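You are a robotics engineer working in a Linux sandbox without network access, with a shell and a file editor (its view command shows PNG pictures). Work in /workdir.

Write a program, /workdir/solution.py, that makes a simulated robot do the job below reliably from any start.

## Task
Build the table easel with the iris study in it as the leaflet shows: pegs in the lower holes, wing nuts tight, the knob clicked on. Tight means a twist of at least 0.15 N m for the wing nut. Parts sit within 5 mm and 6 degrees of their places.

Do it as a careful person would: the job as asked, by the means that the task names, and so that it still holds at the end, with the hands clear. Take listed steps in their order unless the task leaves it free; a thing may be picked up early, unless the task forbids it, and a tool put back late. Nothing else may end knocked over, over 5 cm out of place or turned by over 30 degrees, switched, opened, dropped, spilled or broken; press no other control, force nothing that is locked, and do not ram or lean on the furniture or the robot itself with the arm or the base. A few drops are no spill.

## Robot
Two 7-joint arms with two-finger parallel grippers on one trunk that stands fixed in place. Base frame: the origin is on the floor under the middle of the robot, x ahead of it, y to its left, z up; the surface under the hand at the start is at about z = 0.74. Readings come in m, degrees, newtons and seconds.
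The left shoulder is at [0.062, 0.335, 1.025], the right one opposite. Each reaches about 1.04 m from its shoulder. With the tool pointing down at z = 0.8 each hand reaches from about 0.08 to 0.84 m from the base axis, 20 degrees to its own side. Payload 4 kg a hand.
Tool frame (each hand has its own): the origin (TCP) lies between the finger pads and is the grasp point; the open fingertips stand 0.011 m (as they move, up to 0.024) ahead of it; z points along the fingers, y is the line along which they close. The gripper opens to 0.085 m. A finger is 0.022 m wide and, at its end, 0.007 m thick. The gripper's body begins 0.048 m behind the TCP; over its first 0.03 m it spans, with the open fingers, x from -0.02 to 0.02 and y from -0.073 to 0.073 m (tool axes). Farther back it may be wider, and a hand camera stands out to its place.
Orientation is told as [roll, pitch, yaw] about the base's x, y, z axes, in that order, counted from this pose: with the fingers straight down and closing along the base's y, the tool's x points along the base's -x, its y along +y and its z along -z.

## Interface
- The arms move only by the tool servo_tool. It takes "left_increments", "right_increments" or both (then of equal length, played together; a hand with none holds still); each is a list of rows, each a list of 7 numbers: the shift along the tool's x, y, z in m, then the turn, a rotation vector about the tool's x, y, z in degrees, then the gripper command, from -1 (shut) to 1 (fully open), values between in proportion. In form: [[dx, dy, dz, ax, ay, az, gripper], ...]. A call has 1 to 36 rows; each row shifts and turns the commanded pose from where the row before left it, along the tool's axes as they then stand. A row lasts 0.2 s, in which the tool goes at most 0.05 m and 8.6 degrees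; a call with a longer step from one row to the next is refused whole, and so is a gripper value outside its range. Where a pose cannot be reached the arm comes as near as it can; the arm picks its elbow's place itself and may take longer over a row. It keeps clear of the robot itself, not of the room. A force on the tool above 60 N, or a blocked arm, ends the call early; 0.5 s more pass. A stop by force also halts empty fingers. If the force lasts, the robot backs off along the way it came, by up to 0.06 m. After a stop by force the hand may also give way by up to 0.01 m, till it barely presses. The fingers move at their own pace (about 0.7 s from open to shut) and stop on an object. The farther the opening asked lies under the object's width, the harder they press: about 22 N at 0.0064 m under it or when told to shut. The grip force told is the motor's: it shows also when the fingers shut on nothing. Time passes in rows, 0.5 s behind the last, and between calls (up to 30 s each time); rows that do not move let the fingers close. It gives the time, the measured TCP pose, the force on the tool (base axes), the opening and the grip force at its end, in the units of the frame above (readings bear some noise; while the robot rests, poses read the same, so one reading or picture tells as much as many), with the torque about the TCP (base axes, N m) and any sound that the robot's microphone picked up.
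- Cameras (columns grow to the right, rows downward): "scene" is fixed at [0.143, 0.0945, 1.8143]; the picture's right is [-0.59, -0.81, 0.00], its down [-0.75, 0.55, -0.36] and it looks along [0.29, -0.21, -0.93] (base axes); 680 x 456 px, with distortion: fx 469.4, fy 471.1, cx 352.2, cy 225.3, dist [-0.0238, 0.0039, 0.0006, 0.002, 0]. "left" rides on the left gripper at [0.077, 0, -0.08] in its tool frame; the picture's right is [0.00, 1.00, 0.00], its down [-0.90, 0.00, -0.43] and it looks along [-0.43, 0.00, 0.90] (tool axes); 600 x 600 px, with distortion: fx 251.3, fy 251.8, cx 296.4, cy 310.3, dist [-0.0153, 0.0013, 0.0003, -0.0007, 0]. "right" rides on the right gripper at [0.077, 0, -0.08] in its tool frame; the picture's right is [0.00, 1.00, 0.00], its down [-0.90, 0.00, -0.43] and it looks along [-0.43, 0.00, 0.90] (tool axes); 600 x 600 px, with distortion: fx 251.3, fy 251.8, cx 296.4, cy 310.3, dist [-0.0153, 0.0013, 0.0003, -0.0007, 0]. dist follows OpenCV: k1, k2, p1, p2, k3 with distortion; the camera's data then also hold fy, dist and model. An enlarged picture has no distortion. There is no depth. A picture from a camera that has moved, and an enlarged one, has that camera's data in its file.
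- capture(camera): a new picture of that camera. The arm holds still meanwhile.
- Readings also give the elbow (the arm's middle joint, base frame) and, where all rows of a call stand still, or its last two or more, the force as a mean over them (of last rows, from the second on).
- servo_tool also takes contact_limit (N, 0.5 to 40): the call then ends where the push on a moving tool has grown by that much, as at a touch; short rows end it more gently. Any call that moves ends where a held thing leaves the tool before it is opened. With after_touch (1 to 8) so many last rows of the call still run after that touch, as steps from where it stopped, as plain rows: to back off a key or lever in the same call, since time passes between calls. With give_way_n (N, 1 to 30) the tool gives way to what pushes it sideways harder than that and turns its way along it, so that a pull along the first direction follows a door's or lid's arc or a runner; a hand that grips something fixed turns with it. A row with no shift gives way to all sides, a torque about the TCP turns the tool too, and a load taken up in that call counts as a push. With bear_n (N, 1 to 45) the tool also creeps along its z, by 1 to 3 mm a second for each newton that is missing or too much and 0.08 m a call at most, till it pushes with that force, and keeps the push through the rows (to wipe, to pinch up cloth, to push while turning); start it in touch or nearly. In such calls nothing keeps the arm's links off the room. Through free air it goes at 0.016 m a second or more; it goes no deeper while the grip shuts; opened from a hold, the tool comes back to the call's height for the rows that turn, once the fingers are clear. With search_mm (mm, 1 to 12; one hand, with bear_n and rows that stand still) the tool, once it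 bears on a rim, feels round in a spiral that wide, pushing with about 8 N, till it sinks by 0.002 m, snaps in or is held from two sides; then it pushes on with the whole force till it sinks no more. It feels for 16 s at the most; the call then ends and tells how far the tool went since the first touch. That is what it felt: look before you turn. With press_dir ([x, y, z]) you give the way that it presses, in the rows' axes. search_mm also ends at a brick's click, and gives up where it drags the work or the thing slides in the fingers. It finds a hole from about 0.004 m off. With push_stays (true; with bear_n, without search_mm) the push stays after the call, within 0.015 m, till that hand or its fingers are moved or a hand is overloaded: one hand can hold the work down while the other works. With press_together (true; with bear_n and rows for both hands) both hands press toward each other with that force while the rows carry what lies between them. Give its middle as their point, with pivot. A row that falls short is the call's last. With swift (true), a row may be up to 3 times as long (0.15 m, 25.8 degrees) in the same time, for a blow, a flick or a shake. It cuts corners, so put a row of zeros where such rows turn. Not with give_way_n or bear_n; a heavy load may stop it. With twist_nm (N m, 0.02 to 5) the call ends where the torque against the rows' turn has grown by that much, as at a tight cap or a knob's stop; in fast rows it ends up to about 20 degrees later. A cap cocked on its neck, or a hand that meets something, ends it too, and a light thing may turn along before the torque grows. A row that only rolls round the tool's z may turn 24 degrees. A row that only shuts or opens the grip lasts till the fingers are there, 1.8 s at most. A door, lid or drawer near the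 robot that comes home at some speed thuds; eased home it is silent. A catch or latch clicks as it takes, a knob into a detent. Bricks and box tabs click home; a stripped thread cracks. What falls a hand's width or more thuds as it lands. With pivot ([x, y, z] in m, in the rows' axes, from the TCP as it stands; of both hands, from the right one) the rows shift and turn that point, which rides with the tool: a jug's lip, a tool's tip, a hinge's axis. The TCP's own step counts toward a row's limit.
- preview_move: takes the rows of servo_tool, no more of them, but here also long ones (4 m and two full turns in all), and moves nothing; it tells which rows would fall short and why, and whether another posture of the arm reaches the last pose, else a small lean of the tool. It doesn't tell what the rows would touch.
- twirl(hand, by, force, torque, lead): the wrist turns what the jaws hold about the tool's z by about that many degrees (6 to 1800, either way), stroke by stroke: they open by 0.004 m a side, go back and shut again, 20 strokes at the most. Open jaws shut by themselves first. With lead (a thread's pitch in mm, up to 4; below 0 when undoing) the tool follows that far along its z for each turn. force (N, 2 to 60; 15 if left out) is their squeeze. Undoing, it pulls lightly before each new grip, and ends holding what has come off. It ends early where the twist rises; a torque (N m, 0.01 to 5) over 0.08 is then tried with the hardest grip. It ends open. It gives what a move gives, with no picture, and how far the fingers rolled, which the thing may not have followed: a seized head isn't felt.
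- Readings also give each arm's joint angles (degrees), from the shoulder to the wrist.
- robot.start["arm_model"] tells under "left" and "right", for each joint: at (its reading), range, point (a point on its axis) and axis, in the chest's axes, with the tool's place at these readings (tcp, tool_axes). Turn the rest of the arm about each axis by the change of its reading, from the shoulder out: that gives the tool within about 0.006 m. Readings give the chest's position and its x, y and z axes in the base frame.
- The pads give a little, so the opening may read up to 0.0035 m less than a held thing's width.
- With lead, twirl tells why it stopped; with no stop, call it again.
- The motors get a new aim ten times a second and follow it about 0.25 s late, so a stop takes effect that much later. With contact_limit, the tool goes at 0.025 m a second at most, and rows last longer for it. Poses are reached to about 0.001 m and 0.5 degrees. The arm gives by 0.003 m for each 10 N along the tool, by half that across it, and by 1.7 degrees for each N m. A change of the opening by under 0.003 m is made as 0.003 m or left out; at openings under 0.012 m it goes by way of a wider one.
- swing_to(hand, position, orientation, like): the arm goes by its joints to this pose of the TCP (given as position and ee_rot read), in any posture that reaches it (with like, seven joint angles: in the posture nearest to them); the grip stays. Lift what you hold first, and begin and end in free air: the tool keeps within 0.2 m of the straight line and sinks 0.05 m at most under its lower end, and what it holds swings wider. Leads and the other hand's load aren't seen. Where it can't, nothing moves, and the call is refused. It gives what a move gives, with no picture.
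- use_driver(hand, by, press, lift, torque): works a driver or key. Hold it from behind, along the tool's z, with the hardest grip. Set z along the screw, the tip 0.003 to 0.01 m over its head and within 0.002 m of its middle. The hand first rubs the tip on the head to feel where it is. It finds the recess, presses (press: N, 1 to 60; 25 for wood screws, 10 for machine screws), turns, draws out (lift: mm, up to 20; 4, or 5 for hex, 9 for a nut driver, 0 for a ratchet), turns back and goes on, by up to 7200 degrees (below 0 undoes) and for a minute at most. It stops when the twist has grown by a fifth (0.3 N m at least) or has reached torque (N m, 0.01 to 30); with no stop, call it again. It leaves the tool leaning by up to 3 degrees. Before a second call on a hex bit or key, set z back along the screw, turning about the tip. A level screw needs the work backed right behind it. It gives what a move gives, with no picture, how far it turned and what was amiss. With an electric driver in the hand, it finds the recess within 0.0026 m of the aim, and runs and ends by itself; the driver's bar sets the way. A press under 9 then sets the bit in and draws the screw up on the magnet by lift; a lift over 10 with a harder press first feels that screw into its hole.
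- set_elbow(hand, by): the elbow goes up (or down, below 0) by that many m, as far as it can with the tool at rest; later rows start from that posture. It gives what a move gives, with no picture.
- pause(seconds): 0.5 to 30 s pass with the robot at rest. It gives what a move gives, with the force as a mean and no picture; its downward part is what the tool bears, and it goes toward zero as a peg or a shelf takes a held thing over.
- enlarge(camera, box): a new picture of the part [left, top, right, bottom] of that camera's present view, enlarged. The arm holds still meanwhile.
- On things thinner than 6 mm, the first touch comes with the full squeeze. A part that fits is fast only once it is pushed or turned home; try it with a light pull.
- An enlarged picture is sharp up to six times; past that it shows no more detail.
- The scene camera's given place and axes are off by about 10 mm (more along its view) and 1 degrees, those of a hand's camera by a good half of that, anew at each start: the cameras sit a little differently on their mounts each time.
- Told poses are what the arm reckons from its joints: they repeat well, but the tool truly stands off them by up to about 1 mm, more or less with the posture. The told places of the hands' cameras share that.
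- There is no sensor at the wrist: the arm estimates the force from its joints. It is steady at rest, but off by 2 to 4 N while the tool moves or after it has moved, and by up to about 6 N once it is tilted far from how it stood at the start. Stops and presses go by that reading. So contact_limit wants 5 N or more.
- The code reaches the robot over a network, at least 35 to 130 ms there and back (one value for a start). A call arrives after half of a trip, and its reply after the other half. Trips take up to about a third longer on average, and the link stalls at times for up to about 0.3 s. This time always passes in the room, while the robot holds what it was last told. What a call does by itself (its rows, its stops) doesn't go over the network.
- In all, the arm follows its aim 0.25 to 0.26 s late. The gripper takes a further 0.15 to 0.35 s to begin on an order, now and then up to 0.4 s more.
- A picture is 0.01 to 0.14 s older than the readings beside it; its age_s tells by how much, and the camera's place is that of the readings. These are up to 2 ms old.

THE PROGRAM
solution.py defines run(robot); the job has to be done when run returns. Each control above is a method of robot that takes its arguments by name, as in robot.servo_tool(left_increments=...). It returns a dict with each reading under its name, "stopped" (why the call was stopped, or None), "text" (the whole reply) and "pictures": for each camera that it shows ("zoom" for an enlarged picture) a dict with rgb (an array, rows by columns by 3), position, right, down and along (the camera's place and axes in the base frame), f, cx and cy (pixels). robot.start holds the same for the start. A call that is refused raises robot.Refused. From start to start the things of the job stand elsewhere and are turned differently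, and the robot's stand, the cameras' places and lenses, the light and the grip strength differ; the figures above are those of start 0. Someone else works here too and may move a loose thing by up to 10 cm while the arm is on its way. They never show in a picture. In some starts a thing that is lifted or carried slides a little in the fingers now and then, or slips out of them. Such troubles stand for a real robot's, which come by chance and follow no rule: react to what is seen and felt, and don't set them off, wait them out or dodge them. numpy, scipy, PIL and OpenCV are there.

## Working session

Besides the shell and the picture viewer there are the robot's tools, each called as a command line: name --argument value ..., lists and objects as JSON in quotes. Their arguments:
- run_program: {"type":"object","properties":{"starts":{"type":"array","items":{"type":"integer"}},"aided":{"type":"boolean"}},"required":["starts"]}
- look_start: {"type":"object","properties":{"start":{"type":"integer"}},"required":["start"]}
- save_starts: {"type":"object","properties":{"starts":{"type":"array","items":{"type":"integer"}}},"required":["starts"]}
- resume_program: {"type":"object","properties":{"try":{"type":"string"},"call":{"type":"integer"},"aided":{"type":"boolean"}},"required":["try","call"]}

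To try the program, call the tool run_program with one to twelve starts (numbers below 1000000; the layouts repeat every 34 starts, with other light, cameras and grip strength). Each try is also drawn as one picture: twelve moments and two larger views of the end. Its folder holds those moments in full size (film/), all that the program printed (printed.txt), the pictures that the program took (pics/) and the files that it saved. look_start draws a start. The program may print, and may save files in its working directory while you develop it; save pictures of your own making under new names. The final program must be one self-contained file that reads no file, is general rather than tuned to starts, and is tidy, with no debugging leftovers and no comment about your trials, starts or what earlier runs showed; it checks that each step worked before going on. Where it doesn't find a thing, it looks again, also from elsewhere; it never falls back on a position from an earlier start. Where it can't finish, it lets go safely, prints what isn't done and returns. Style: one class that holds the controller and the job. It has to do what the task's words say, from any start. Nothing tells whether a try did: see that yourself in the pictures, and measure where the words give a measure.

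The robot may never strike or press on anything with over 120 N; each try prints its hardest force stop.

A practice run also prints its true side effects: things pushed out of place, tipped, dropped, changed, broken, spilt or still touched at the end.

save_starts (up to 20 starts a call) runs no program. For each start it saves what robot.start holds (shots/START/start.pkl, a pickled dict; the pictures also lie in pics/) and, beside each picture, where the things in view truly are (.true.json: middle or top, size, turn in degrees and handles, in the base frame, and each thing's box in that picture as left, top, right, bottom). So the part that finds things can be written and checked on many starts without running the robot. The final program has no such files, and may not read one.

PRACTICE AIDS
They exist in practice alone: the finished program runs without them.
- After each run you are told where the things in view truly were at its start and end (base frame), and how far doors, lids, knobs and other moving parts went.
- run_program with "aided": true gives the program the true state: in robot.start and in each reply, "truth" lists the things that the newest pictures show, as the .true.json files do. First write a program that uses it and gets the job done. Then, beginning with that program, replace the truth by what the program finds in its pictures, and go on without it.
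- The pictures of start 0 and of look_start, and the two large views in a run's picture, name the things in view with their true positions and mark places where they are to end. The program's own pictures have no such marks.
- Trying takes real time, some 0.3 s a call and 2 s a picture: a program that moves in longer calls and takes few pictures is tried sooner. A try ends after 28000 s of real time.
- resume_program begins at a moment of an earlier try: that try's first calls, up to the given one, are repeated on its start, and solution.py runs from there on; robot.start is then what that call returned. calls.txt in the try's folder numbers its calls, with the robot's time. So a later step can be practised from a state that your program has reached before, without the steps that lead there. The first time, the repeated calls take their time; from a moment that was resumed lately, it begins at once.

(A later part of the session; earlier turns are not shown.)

```bash
cd /workdir; cat src/o_plan.py
```

```text
    # ------------------------------------------------------------ choosing grasps

    def obstacles(self, without=None):
        parts = [hull_at(part.sort, part.pose) for part in self.parts if part is not without and part.pose is not None]
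        return np.concatenate([*self.fixtures.values(), *self.ghosts, *parts])

    def standing(self, number):
        """The obstacles that cannot be cleared away when the step of this number is due."""
        boxes = [*self.fixtures.values()] + [hull_at(KINDS[step.name], self.site @ step.seat) for step in LEAFLET[:number]]
        study = self.parts[STUDY]
        return np.concatenate(boxes + ([hull_at(study.sort, study.pose)] if number < STUDY and study.pose is not None else []))

    def options(self, hand, sort, poses, index, fixed, leads=()):
        """Which of the grasps the hand can have on a part at the pose beside each, and at what cost.

        Without leads, the part goes straight up from the table and so does the empty hand. With them,
        it passes these offsets, and the empty hand may also draw back along the fingers.
        """
        grasps, arm = grasps_of(sort), hand.arm
        tools = poses @ grasps.tool[index]
        on_table, leads = not len(leads), np.array(leads if len(leads) else [LIFT * UP])
        wrists = tools[:, :3, 3] - tools[:, :3, 2] * arm.lengths[2] - arm.shoulder
        far = np.maximum(np.linalg.norm(wrists, axis=1), np.linalg.norm(wrists + leads[-1], axis=1))
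        which = np.nonzero((tools[:, 2, 2] < 0.3) & (far < 0.729))[0]
        boxes = placed(grasps.boxes[index[which]], tools[which])
        fine = (lowest(boxes[:, :4]) > self.height + FLOOR_ROOM) & (lowest(boxes[:, 4:]) > self.height + 0.004)
        which, boxes = which[fine], boxes[fine]

        def gaps(boxes, offsets, against, far):
            moving = boxes.copy()
            moving[:, :, 3] += np.reshape(offsets, (-1, 1, 3))
            return clearance(moving, against, far)

        gap = np.full((len(which), 2), np.inf)
        corners_of_way = np.vstack([np.zeros(3), leads])
        for a, b in zip(corners_of_way, leads):
            for offset in np.linspace(a, b, int(np.linalg.norm(b - a) / 0.022) + 2):
                fingers, body = gaps(boxes[:, :4], offset, fixed, 0.006), gaps(boxes[:, 4:], offset, fixed, 0.01)
                gap = np.minimum(gap, np.column_stack([fingers, body]))
                fine = gap.min(1) > 0.0008
                which, boxes, gap = which[fine], boxes[fine], gap[fine]
        own = placed(grasps.boxes[index[which]], grasps.tool[index[which]])
        exits = np.full((len(which), 3), np.nan)
        for way in ([UP * np.ones((len(which), 1))] if on_table else [UP * np.ones((len(which), 1)), -tools[which, :3, 2]]):
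            free = np.ones(len(which), bool)
            for length in np.array([0.2, 0.5, 1.0]) * LIFT:
                in_part = np.einsum('nji,nj->ni', poses[which, :3, :3], way * length)
                needed = 0.006 if length == LIFT else -0.0003
                free &= gaps(own, in_part, placed(sort.form.body, np.eye(4))[0], 0.007) > needed
                if not on_table:
                    free &= gaps(boxes, way * length, fixed, 0.002) > 0.0008
            exits[free] = way[free] * LIFT
        fine = np.isfinite(exits[:, 0])
        which, gap, exits = which[fine], gap[fine], exits[fine]
        joints = postures(arm, tools[which])
        cost, ends = strain(arm, joints), []
        for offset in [leads[-1]] + [exits] * (not on_table):
            there = tools[which]
            there[:, :3, 3] += offset
            ends.append(postures(arm, there))
            cost = np.where(np.abs(ends[-1] - joints).max(2) < 70, np.maximum(cost, strain(arm, ends[-1])), np.inf)
        best = np.argsort(cost, 1)[:, :8]
        cost = np.take_along_axis(cost, best, 1)
        cost += ((1 - gap / (0.006, 0.01)) ** 2 @ (1.5, 3) + 0.5 * (1 + tools[which, 2, 2]))[:, None]
        fine = np.isfinite(cost[:, 0])
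        return Record(hand=hand, which=which[fine], index=index[which][fine], pose=poses[which][fine], exit=exits[fine],
                      cost=cost[fine], joints=np.take_along_axis(ends[0], best[..., None], 1)[fine])

    def all_options(self, hand, sort, poses, index, fixed, leads=()):
        """The options for each of the grasps at each of the poses."""
        poses = np.reshape(poses, (-1, 4, 4))
        return self.options(hand, sort, np.repeat(poses, len(index), 0), np.tile(index, len(poses)), fixed, leads)

    def picks(self, part, fixed):
        """For each hand, the options for taking a part from where it lies.

        Those like a grasp that failed cost more, and so do leaning ones on the tips of a nut with a wing on the table.
        """
        grasps = grasps_of(part.sort)
        found = [self.all_options(hand, part.sort, part.pose, np.arange(len(grasps.cost)), fixed) for hand in self.hands]
        for picks in found if part.rolled else ():
            picks.cost += 5 * ((grasps.width > 0.02) & (np.abs(grasps.tool[:, 2, 2]) > 0.1))[picks.index, None]
        for picks, (hand, tool) in itertools.product(found, part.shunned):
            unlike = (grasps.tool[picks.index] - tool)[:, :3] / (0.5, 0.5, 0.5, 0.025)
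            picks.cost += (3 if hand is picks.hand else 1) * np.exp(-(unlike ** 2).sum((1, 2)))[:, None]
        return found

    def cheapest(self, part, picks, places, fixed, extra=None):
        """The best move that takes a part by one of the picks and sets it down by one of the places."""
        hand, grasps = picks.hand, grasps_of(part.sort)
        row = np.full(len(grasps.cost), -1)
        row[picks.index] = np.arange(len(picks.index))
        k = np.nonzero(row[places.index] >= 0)[0]
        base = grasps.cost[places.index[k]] + (0 if extra is None else extra[k])
        order = np.argsort(base + places.cost[k, 0] + picks.cost[row[places.index[k]], 0])[:400]
        k, base = k[order], base[order]
        i = row[places.index[k]]
        a, b = np.nan_to_num(picks.joints[i][:, :, None]), np.nan_to_num(places.joints[k][:, None])
        cost = base[:, None, None] + picks.cost[i][:, :, None] + places.cost[k][:, None]
        cost = cost + np.abs(a - b).max(3) / 150 + 2 * (a[..., 5] * b[..., 5] < 0)
        cost += np.abs(a - self.joints(hand)).max(3) / 400
        for flat in np.argsort(cost, None)[:60]:
            n, p, q = np.unravel_index(flat, cost.shape)
            links = link_boxes(hand.arm, [a[n, p, 0], b[n, 0, q]])[:, 1:]
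            if np.isfinite(cost[n, p, q]) and clearance(links, fixed).min() > 0.03 and lowest(links).min() > self.height + 0.03:
                grasp = picks.index[i[n]]
                return Record(part=part, hand=hand, tool=grasps.tool[grasp], width=grasps.width[grasp], pick=a[n, p, 0],
                              place=b[n, 0, q], goal=places.pose[k[n]], exit=places.exit[k[n]], cost=cost[n, p, q],
                              step=None, lean=np.eye(4), giving=None)
        return None

    @staticmethod
    def varied(sort, index, costs, *rests, count=24):
        """Some of the cheapest grasps, all unlike, that suit the part lying in each of these ways."""
        grasps = grasps_of(sort)
        index = index[np.argsort(grasps.cost[index] + costs)]
        for rest in rests:
            tools = rest @ grasps.tool[index]
            index = index[(lowest(placed(grasps.boxes[index], tools)) > FLOOR_ROOM) & (tools[:, 2, 2] < -0.1)]
        keys = np.round(np.hstack([grasps.tool[index, :3, 2] * 9, grasps.tool[index, :3, 1] * 9,
                                   grasps.tool[index, :3, 3] / 0.05]))
        return index[np.sort(np.unique(keys, axis=0, return_index=True)[1])][:count]

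    def seatings(self, hand, step, fixed, index=None):
        """The options for setting a step's part in its seat in the easel."""
        sort, grasps = KINDS[step.name], grasps_of(KINDS[step.name])
        index = np.arange(len(grasps.cost)) if index is None else index
        index = index[grasps.cost[index] < WEAK]
        if step.name == 'nut':
            index = index[grasps.width[index] < 0.02]
        if step.name == 'knob':
            index = index[grasps.tool[index, 2, 2] < -0.85][:400]
        for point in step.sights:
            tools = grasps.tool[index]
            seen = apply(inverse(CAMERA), np.einsum('nji,nj->ni', tools[:, :3, :3], point - tools[:, :3, 3]))
            beside = np.linalg.norm((tools @ CAMERA)[:, :2, 3], axis=1) > 0.045
            index = index[(seen[:, 1] < 0.58 * seen[:, 2]) & (seen[:, 1] > -seen[:, 2]) & beside]
        turns = np.array([turn('z', a) for a in range(0, 360, 15)]) if step.name == 'nut' else sort.alike
        return self.all_options(hand, sort, self.site @ step.seat @ turns, index, fixed, step.leads @ self.site[:3, :3].T)

    def spots(self, part, rest, fixed):
        """For one free spot on the table after another, the poses that the part may be laid in there, with their costs.

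        A small part, which would bounce if it fell, is best kept near where it is and well inside the table's edges.
        """
        xy = np.stack(np.meshgrid(np.arange(0.24, 0.9, 0.02), np.arange(-0.6, 0.5, 0.02)), -1).reshape(-1, 2)
        points = np.column_stack([xy, np.full(len(xy), self.height + 0.004)])
        fixed = np.concatenate([fixed, self.reserved] + [each.room for each in self.loose() if each is not part])
        dots = placed(np.zeros((1, 3, 2)), np.array([shift(*p) for p in points]))
        room = np.minimum(clearance(dots, fixed, 0.07), self.within(points) - 0.03)
        cost, risk = np.linalg.norm(xy - HANDY, axis=1) / 0.1, np.zeros(len(xy))
        if part.sort.small:
            carried = np.linalg.norm(xy - self.centre(part)[:2], axis=1)
            cost, risk = np.minimum(cost, carried / 0.04), carried / 0.25 + np.maximum(0.13 - self.within(points), 0) / 0.05
        cost += risk - room / 0.025 + np.where(room > 0.025, 0, np.inf)
        while np.isfinite(cost.min()):
            best = cost.argmin()
            cost[np.linalg.norm(xy - xy[best], axis=1) < 0.03] = np.inf
            poses = np.array([shift(*xy[best], self.height) @ turn('z', yaw) @ rest for yaw in range(0, 360, 20)])
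            gap = clearance(placed(part.sort.form.hull, poses), fixed, 0.03)
            edge = np.array([self.within(apply(pose, corners(part.sort.form.bounds))).min() for pose in poses])
            fine = (gap > 0.016) & (edge > 0.015)
            if fine.any():
                yield poses[fine], (0.03 - gap[fine]) / 0.02 + risk[best]

    def within(self, points):
        """How far points lie inside the table's edges."""
        local = apply(inverse(self.table.pose), points)
        return np.min([local[..., 0], self.table.depth - local[..., 0], -local[..., 1]], 0)

    def direct_move(self, part, step, picks, fixed):
        """The best move that takes a part straight to its seat."""
        moves = [self.cheapest(part, pick, self.seatings(pick.hand, step, fixed, pick.index), fixed) for pick in picks]
        move = min(filter(None, moves), key=lambda move: move.cost, default=None)
        if move:
            move.step, move.turn = step, rigid(inverse(self.site @ step.seat) @ move.goal)
        return move

    def next_move(self, part, step):
        """The move that seats a part or, if there is no good one, lays it down so that there will be one."""
        fixed = self.obstacles(part)
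        picks = self.picks(part, fixed)
        direct = self.direct_move(part, step, picks, fixed)
        if step.name == 'study' or direct and direct.cost < 6 + 3 * part.layings:
            return direct
        staged = self.staging(part, step, picks, fixed, fixed)
        if not staged and not part.sort.small and part.pose[2, :3] @ part.sort.rests[0][2, :3] < 0.9:
            staged = first_of(self.passing(part, step, pick, fixed) for pick in picks if len(pick.index))
        return direct if direct and (not staged or staged.cost + 1 > direct.cost) else staged

    def clearing(self, part):
        """The move that lays a part aside for later."""
        fixed, number = self.obstacles(part), self.last_use(part)
        later = np.concatenate([fixed, self.standing(number)])
        return None if number == STUDY else self.staging(part, LEAFLET[number], self.picks(part, fixed), fixed, later)

    @staticmethod
    def last_use(part):
        return max(number for number, step in enumerate(LEAFLET) if step.name == part.name)

    def staging(self, part, step, picks, fixed, later):
        """The best move to a spot on the table from which the part gets on to its seat, among the later obstacles."""
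        sort, grasps = part.sort, grasps_of(part.sort)
        every = np.arange(len(grasps.cost))
        seatings = [self.seatings(hand, step, later, every) for hand in self.hands]
        layings = sorted(sort.layings, key=lambda laying: -round(3 * laying[0][2, :3] @ step.seat[2, :3]))
        for rank, (rest, lean) in enumerate(layings):
            firsts = [(pick, self.varied(sort, pick.index, pick.cost[:, 0], rest @ lean)) for pick in picks]
            seconds = []
            for seating in seatings:
                costs = np.full(len(every), np.inf)
                np.minimum.at(costs, seating.index, grasps.cost[seating.index] + seating.cost[:, 0])
                seconds.append((seating.hand, self.varied(sort, seating.index, seating.cost[:, 0], rest), costs))
            if rank and not any(len(index) for _, index, _ in seconds):
                index = np.unique(np.concatenate([self.varied(sort, every, 0, rest, goal @ tilt)
                                                  for goal, tilt in layings if goal is layings[0][0]]))
                seconds = [(hand, index, grasps.cost + 3) for hand in self.hands]
            firsts, seconds = ([entry for entry in entries if len(entry[1])] for entries in (firsts, seconds))
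            best, found = None, 0
            for poses, crowding in itertools.islice(self.spots(part, rest, later), 36) if firsts and seconds else ():
                then = np.full(len(poses), np.inf)
                for hand, index, costs in seconds:
                    again = self.all_options(hand, sort, poses, index, later)
                    np.minimum.at(then, again.which // len(index), costs[again.index] + again.cost[:, 0])
                fine = np.isfinite(then)
                for pick, index in firsts if fine.any() else ():
                    places = self.all_options(pick.hand, sort, poses[fine] @ lean, index, fixed)
                    move = self.cheapest(part, pick, places, fixed, (then + crowding)[fine][places.which // len(index)])
                    if move:
                        found += 1
                        best = move if best is None or move.cost < best.cost else best
                if best and best.cost < 4 + 0.5 * found:
                    break
            if best:
                best.lean = lean
                return best
        return None

    def meeting(self, part, hands, grasps, fixed):
< truncated lines 241-264 >
...ht way up."""
        sort, grasps, hands = part.sort, grasps_of(part.sort), (picks.hand, self.other(picks.hand))
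        gives = self.varied(sort, picks.index, picks.cost[:, 0], count=60)
        takes = self.varied(sort, np.nonzero(grasps.cost < WEAK)[0], 0, sort.rests[0], count=120)
        rows = [np.nonzero(picks.index == give)[0][0] for give in gives]
        givers, takers = (np.array([placed(hand_boxes(grasps.width[i], 2 * FINGER_ROOM), grasps.tool[i])[0] for i in index])
                          for index in (gives, takes))
        gaps = np.array([clearance(givers, boxes, 0.025) for boxes in takers])
        costs = np.where(gaps > 0.008, grasps.cost[gives] + picks.cost[rows, 0] + (0.025 - gaps) / 0.008, np.inf)
        totals = costs.min(1) + grasps.cost[takes] + 2 * (sort.rests[0] @ grasps.tool[takes])[:, 2, 2]
        found = {}
        for i in np.argsort(totals)[:min(np.isfinite(totals).sum(), 16)]:
            k = costs[i].argmin()
            meeting = self.meeting(part, hands, grasps.tool[[gives[k], takes[i]]], fixed)
            if meeting:
                found[takes[i]] = Record(part=part, hand=picks.hand, tool=grasps.tool[gives[k]], width=grasps.width[gives[k]],
                                         pick=picks.joints[rows[k], 0], goal=meeting.pose, place=meeting.joints[0],
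                                         taker=meeting.joints[1], cost=costs[i, k] + meeting.cost)
        taken = Record(hand=hands[1], index=np.array(list(found)), cost=np.array([[each.cost] for each in found.values()]),
                       joints=np.array([[each.taker] for each in found.values()]))
        move = self.staging(part, step, [taken], fixed, fixed) if found else None
        if move:
            move.giving = next(each for each in found.values() if np.array_equal(each.taker, move.pick))
        return move

    def pick_cost(self, sort, pose, fixed):
        """What it would cost to take a part that lies so among these obstacles."""
        grasps, least = grasps_of(sort), np.inf
        for picks in (self.all_options(hand, sort, pose, np.arange(len(grasps.cost)), fixed) for hand in self.hands):
            cost = grasps.cost[picks.index, None] + picks.cost
            best = np.unravel_index(np.argsort(cost, None)[:200], cost.shape)
            links = link_boxes(picks.hand.arm, np.nan_to_num(picks.joints[best]))[:, 1:]
            least = min(least, cost[best][clearance(links, fixed) > 0.04].min(initial=np.inf))
        return least

    def is_hemmed_in(self, part):
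        """Whether a loose part lies on others, where the easel is to stand, or so that it would be hard to take later."""
        key = np.round(np.array([part.pose, self.site]) / 0.01).tobytes()
        if part.hemmed[0] != key:
            gap = clearance(hull_at(part.sort, part.pose)[None], placed(EASEL_ROOM, self.site)[0])[0]
            now, later = (self.pick_cost(part.sort, part.pose, self.standing(n)) for n in (0, self.last_use(part)))
            part.hemmed = key, gap < 0.006 or later > max(now + 0.8, 3.5) or np.isinf(later)
        return part.hemmed[1] or is_propped(part.sort, part.pose)

    def making_room(self, part, attempt, depth=1):
        """The move that clears away a loose part without which the attempt would find a move for this one."""
        others = [each for each in self.loose() if each is not part and each.name != 'study' and each.layings < 4]
        others.sort(key=lambda each: np.linalg.norm(self.centre(each) - self.centre(part)))
        homes = [each.pose for each in others]
        for absent in [[each] for each in others] + [others]:
            for each in absent:
                each.pose = None
            move = attempt()
            for each, home in zip(others, homes):
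                each.pose = home
            if move:
                hands = placed(hand_boxes(move.width, FINGER_ROOM), np.array([part.pose, move.goal]) @ move.tool)
                part.room = np.concatenate([*hands, grown(hull_at(part.sort, move.goal), 0.02)])
                for each in absent:
                    if len(absent) == 1 or clearance(hull_at(each.sort, each.pose)[None], part.room)[0] < 0.005:
                        move = self.clearing(each) or depth and self.making_room(each, lambda: self.clearing(each), 0)
                        if move:
                            return move
        return None

    def prospects(self, part, along, fixed):
        """For the lengths by which a part is free to slide along a direction, how hard it would be to take it there.

        A small part may turn on the way, and be left behind.
        """
        standing, costs = self.standing(self.done), {}
        outcomes = [(about(self.centre(part), turn('z', angle)) @ part.pose, share)
                    for angle, share in ((0, 1), (-50, 0.85), (50, 0.7))[:3 if part.sort.small else 1]]
        for length in (0.025, 0.04, 0.06, 0.09, 0.12):
            slide = np.array([moved(part.pose, along * (length + more)) for more in (-0.01, 0, 0.012)])
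            if (clearance(placed(part.sort.form.hull, slide), fixed).min() < 0.006
                    or self.within(apply(slide[-1], corners(part.sort.form.bounds))).min() < 0.04):
                break
            picks = np.array([[self.pick_cost(part.sort, moved(pose, along * length * share), boxes)
                               for boxes in (fixed, standing)] for pose, share in outcomes])
            room = clearance(placed(part.sort.form.hull, slide[1]), standing, 0.15)[0]
            costs[length] = np.minimum((picks + (0, 4)).min(1), 25).mean() - 30 * room
        return {length: min(cost + 60 * (far - length) + 10 * far for far, cost in costs.items() if far >= length)
                for length in costs}

    def shoving(self, part):
        """The move by which the shut fingertips push a part, as squarely as they can, to where it is easier to take."""
        fixed, shut, best = self.obstacles(part), hand_boxes(0.0), None
        tools = np.array([turn('z', yaw) @ turn('y', lean) @ turn('z', roll) @ frame(FINGERS_DOWN) for yaw, lean, roll
                          in itertools.product(range(0, 360, 10), (0, 15, 25, 35, 45, 60), range(0, 360, 30))])
        tools[:, :2, 3] = self.centre(part)[:2] - tools[:, :2, 2] * fingertip(0.0)
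        tools[:, 2, 3] = self.height + FLOOR_ROOM - lowest(placed(shut, tools))
        tools = tools[lowest(placed(shut[4:], tools)) > self.height + 0.003]
        for yaw in range(0, 360, 10 if part.sort.small else 20):
            along, starts, near = turn('z', yaw)[:3, 0], tools.copy(), np.arange(len(tools))
            ahead, whim = self.prospects(part, along, fixed), self.random.uniform(0, 2 * part.shoves)
            for _ in range(60 if ahead else 0):
                near = near[clearance(placed(shut, starts[near]), hull_at(part.sort, part.pose), 0.006) < 0.005]
                starts[near, :3, 3] -= 0.003 * along
            askew = np.abs(np.cross(starts[:, :3, :2].swapaxes(1, 2), UP) @ along).min(1)
            extra = whim + 10 * askew + 8 * np.maximum(-starts[:, :3, 2] @ along, 0) ** 2 + starts[:, 2, 2]
            for length, then in ahead.items():
                offsets, free = [LIFT * UP, 0.03 * UP, *np.outer(np.linspace(0, length, 6), along)], np.arange(len(starts))
                ways = np.array([shift(*offset) @ starts for offset in offsets])
                free = free[then + extra < (best.cost if best else 50)]
                for poses in ways[::-1]:
                    free = free[clearance(placed(shut, poses[free]), fixed, 0.004) > 0.003]
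                for hand in self.hands if len(free) else ():
                    first, *others = (postures(hand.arm, ways[k, free]) for k in (0, 2, -1))
                    cost = np.max([strain(hand.arm, q) + 99 * ~(np.abs(q - first).max(2) < 60) for q in (first, *others)], 0)
                    cost += then + extra[free, None]
                    i, k = np.unravel_index(cost.argmin(), cost.shape)
                    if cost[i, k] < (best.cost if best else 50):
                        best = Record(part=part, hand=hand, way=ways[[0, 2, -1], free[i]], pick=first[i, k], tool=None,
                                      goal=moved(part.pose, length * along), cost=cost[i, k])
        return best

    def plan(self):
        """The next move: one that makes room where room is needed, else one that brings the step's part on."""
        step = LEAFLET[self.done]
        hemmed = sorted(filter(self.is_hemmed_in, self.loose()),
                        key=lambda part: (part.name != step.name, not is_propped(part.sort, part.pose)))
        own = [part for part in hemmed[:1] if part.name == step.name]
        move = first_of(self.clearing(part) for part in hemmed[len(own):] if part.layings < 3)
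        stuck = [part for part in hemmed if part.sort.small and part.shoves < 3
                 and np.isinf(self.pick_cost(part.sort, part.pose, self.standing(self.done)))]
        move = move or first_of(map(self.shoving, stuck))
        if move:
            return move
        twins = [part for part in self.loose() if part.name == step.name]
        moves = [move for move in (self.next_move(part, step) for part in twins) if move]
        if moves:
            return min(moves, key=lambda move: move.cost + 2 * (move.step is None) - 9 * any(move.part is p for p in own))
        move = (first_of(self.making_room(part, lambda: self.next_move(part, step)) for part in twins)
                or first_of(self.shoving(part) for part in twins + hemmed if part.shoves < 9 and part.name != 'study'))
        if move is None:
            for part in twins:
                self.disbelieve(part)
            raise Trouble(f'there is no way to bring the {step.name} to its seat')
        return move

    # ------------------------------------------------------------ choosing the site

    def from_above(self, point, headings, fixed, opening, rolls=(-180, 180)):
        """The best hand, pose and posture for having the fingertips straight down on a point; None if there is none."""
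        poses = np.array([shift(*point) @ turn('z', yaw) @ frame(FINGERS_DOWN) @ shift(0, 0, -fingertip(0.01))
                          for yaw in headings])
        blocked = clearance(placed(hand_boxes(opening)[2:], poses), fixed) < 0.002
        best = Record(cost=np.inf)
        for hand in self.hands:
            joints = postures(hand.arm, shift(0, 0, 0.025) @ poses)
            cost = strain(hand.arm, joints) + np.abs(np.nan_to_num(joints) - self.joints(hand)).max(2) / 200
            roll = joints[..., 6] * hand.arm.signs[6]
            cost[blocked[:, None] | (roll < rolls[0]) | (roll > rolls[1])] = np.inf
            i, k = np.unravel_index(cost.argmin(), cost.shape)
            if cost[i, k] < best.cost:
                best = Record(cost=cost[i, k], hand=hand, pose=poses[i], joints=joints[i, k])
        return best if np.isfinite(best.cost) else None

    def rehearse(self, budget):
        """What building at the site would cost, as far as the budget goes, and the boxes that the hands would need."""
        total, zones = 0.0, [placed(EASEL_ROOM, self.site)[0]]
        for number in (15, 10, 11, STUDY, 8, 5, 6, 12, 7, 14, 9, 3, 4, 1, 2):
            step, fixed = LEAFLET[number], self.standing(number)
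            grasps, part = grasps_of(KINDS[step.name]), self.parts[number]
            if number == STUDY and part.pose is not None:
                move = self.direct_move(part, step, self.picks(part, fixed), fixed)
                total += 0.3 * move.cost if move else 30
                continue
            good = np.nonzero(grasps.cost < 1.6)[0]
            seatings = [self.seatings(hand, step, fixed, good[::1 + len(good) // 1300 * 2]) for hand in self.hands]
            costs = np.concatenate([grasps.cost[each.index] + each.cost[:, 0] for each in seatings])
            total += 0.3 * np.sort(costs)[:6].mean() if len(costs) else 30
            if len(costs):
                index, pose = (np.concatenate([getattr(each, field) for each in seatings])[costs.argmin()]
                               for field in ('index', 'pose'))
                zones.append(placed(grasps.boxes[index], pose @ grasps.tool[index])[0])
            if step.name == 'peg':
                total += 4 * (self.peg_pusher(number, PEG_DIPS[2], self.standing(0)) is None)
            if step.name in ('nut', 'knob'):
                point = apply(self.site, (step.seat[0, 3], 0, KNOB_TOP if step.name == 'knob' else PADDLE_HEIGHT))
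                stand = self.from_above(point, range(0, 360, 45), fixed, CLEAR_OF_WINGS)
                total += 0.5 * stand.cost if stand else 30
            if total > budget:
                break
        zones = np.concatenate(zones)
        return total, zones[lowest(zones[:, None]) < self.height + 0.06]

    def sites(self):
        """Yields the places where the easel might stand, each with the cost of getting the sole there and making room."""
        sole = self.parts[0]
        others = [hull_at(part.sort, part.pose) for part in self.loose() if part is not sole]

        def in_the_way(poses):
            return sum(clearance(placed(EASEL_ROOM, poses), boxes, 0.01) < 0.006 for boxes in others)

        for pose in sole.pose @ sole.sort.alike if sole.pose[2, 2] > 0.9 else ():
            room = clearance(placed(EASEL_ROOM, pose), self.standing(0))[0]
            if room > 0.012:
                yield pose, 0.8 * in_the_way(pose)[0] + 2 * (room < 0.025)
        poses = np.array([shift(x, y, self.height) @ turn('z', yaw) for x in np.arange(0.36, 0.64, 0.025)
                          for y in np.arange(-0.45, 0.25, 0.025) for yaw in range(-180, 1, 15)])
        poses = poses[[self.within(apply(pose, corners(block(214, (-88, 78), 0)))).min() > 0.03 for pose in poses]]
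        room = clearance(placed(EASEL_ROOM, poses), self.standing(0), 0.12)
        effort = 2.5 + 0.8 * in_the_way(poses)
        promise = effort + np.linalg.norm(poses[:, :2, 3] - HANDY, axis=1) / 0.12 - room / 0.05 - poses[:, 0, 1]
        promise[room < 0.03] = np.inf
        for _ in range(8):
            if np.isfinite(promise.min()):
                best = promise.argmin()
                yield poses[best], effort[best]
                promise[np.abs((poses - poses[best]) / (0.6, 0.6, 0.6, 0.06)).max((1, 2)) < 1] = np.inf

    def choose_site(self):
        """Settles where the easel will stand: where the sole lies, unless another place is worth the work."""
        best = Record(cost=np.inf)
        for self.site, effort in self.sites():
            cost, zones = self.rehearse(best.cost - effort)
            if cost + effort < best.cost:
                best = Record(cost=cost + effort, site=self.site, zones=zones)
        self.site, self.reserved, sole = best.site, best.zones, self.parts[0]
        if min(np.abs(self.site - pose).max() for pose in sole.pose @ sole.sort.alike) < 1e-6:
            sole.pose, self.done = self.site, 1
```

```bash
cd /workdir; ls; wc -l src/*.py; cat build.sh; for s in 100 103 110 106; do echo "=== $s"; grep "^With\|^A \|^Not\|^While\|^The" runs/056_start$s/printed.txt | cut -c1-170 | uniq -c; done
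```

```text
build.sh
dev
old
pics
runs
shots
solution.py
src
start0
   199 src/a_geom.py
   205 src/b_arm.py
   184 src/c_vision.py
   206 src/d_parts.py
   273 src/e_find.py
   119 src/m_class.py
   216 src/n_move.py
   486 src/o_plan.py
   106 src/p_look.py
    96 src/q_calib.py
   303 src/r_survey.py
   684 src/s_handle.py
   134 src/t_job.py
  3211 total
#!/bin/bash
# usage: build.sh [dev files...]
cd /workdir; cat src/[a-z]_*.py "$@" > solution.py; python3 -c "import ast;ast.parse(open('/workdir/solution.py').read())"; wc -l solution.py
=== 100
     18 With 8 parts in place: there is no way to bring the ledge to its seat.
      1 Not done: ledge, rail, nut, nut, mast, study, clamp, knob.
=== 103
      1 With 1 parts in place: the nut did not come between the fingers.
      1 With 1 parts in place: the foot sits askew in the fingers.
      1 With 1 parts in place: the peg is not where it was.
      1 With 6 parts in place: the peg is not to be found.
      2 With 9 parts in place: the rail slipped out of the fingers.
      1 With 11 parts in place: the nut lies otherwise than it seemed.
      1 With 15 parts in place: the knob does not go into its seat.
      1 With 15 parts in place: the knob slipped out of the fingers.
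      3 With 15 parts in place: the knob is not to be found.
      1 Not done: knob.
=== 110
      1 With 3 parts in place: the upright sits askew in the fingers.
      1 With 3 parts in place: the upright is not where it was.
      1 With 3 parts in place: the nut is not where it was.
      1 With 11 parts in place: the nut slipped out of the fingers.
      3 With 11 parts in place: the nut is not to be found.
      1 Not done: nut, mast, study, clamp, knob.
=== 106
      1 With 1 parts in place: the upright slipped out of the fingers.
      1 With 10 parts in place: the nut slipped out of the fingers.
      1 With 10 parts in place: the nut is not where it was.
      7 With 15 parts in place: the knob does not go into its seat.
      1 With 15 parts in place: the knob slipped out of the fingers.
      1 With 15 parts in place: the knob is not where it was.
      1 The easel is built.
```

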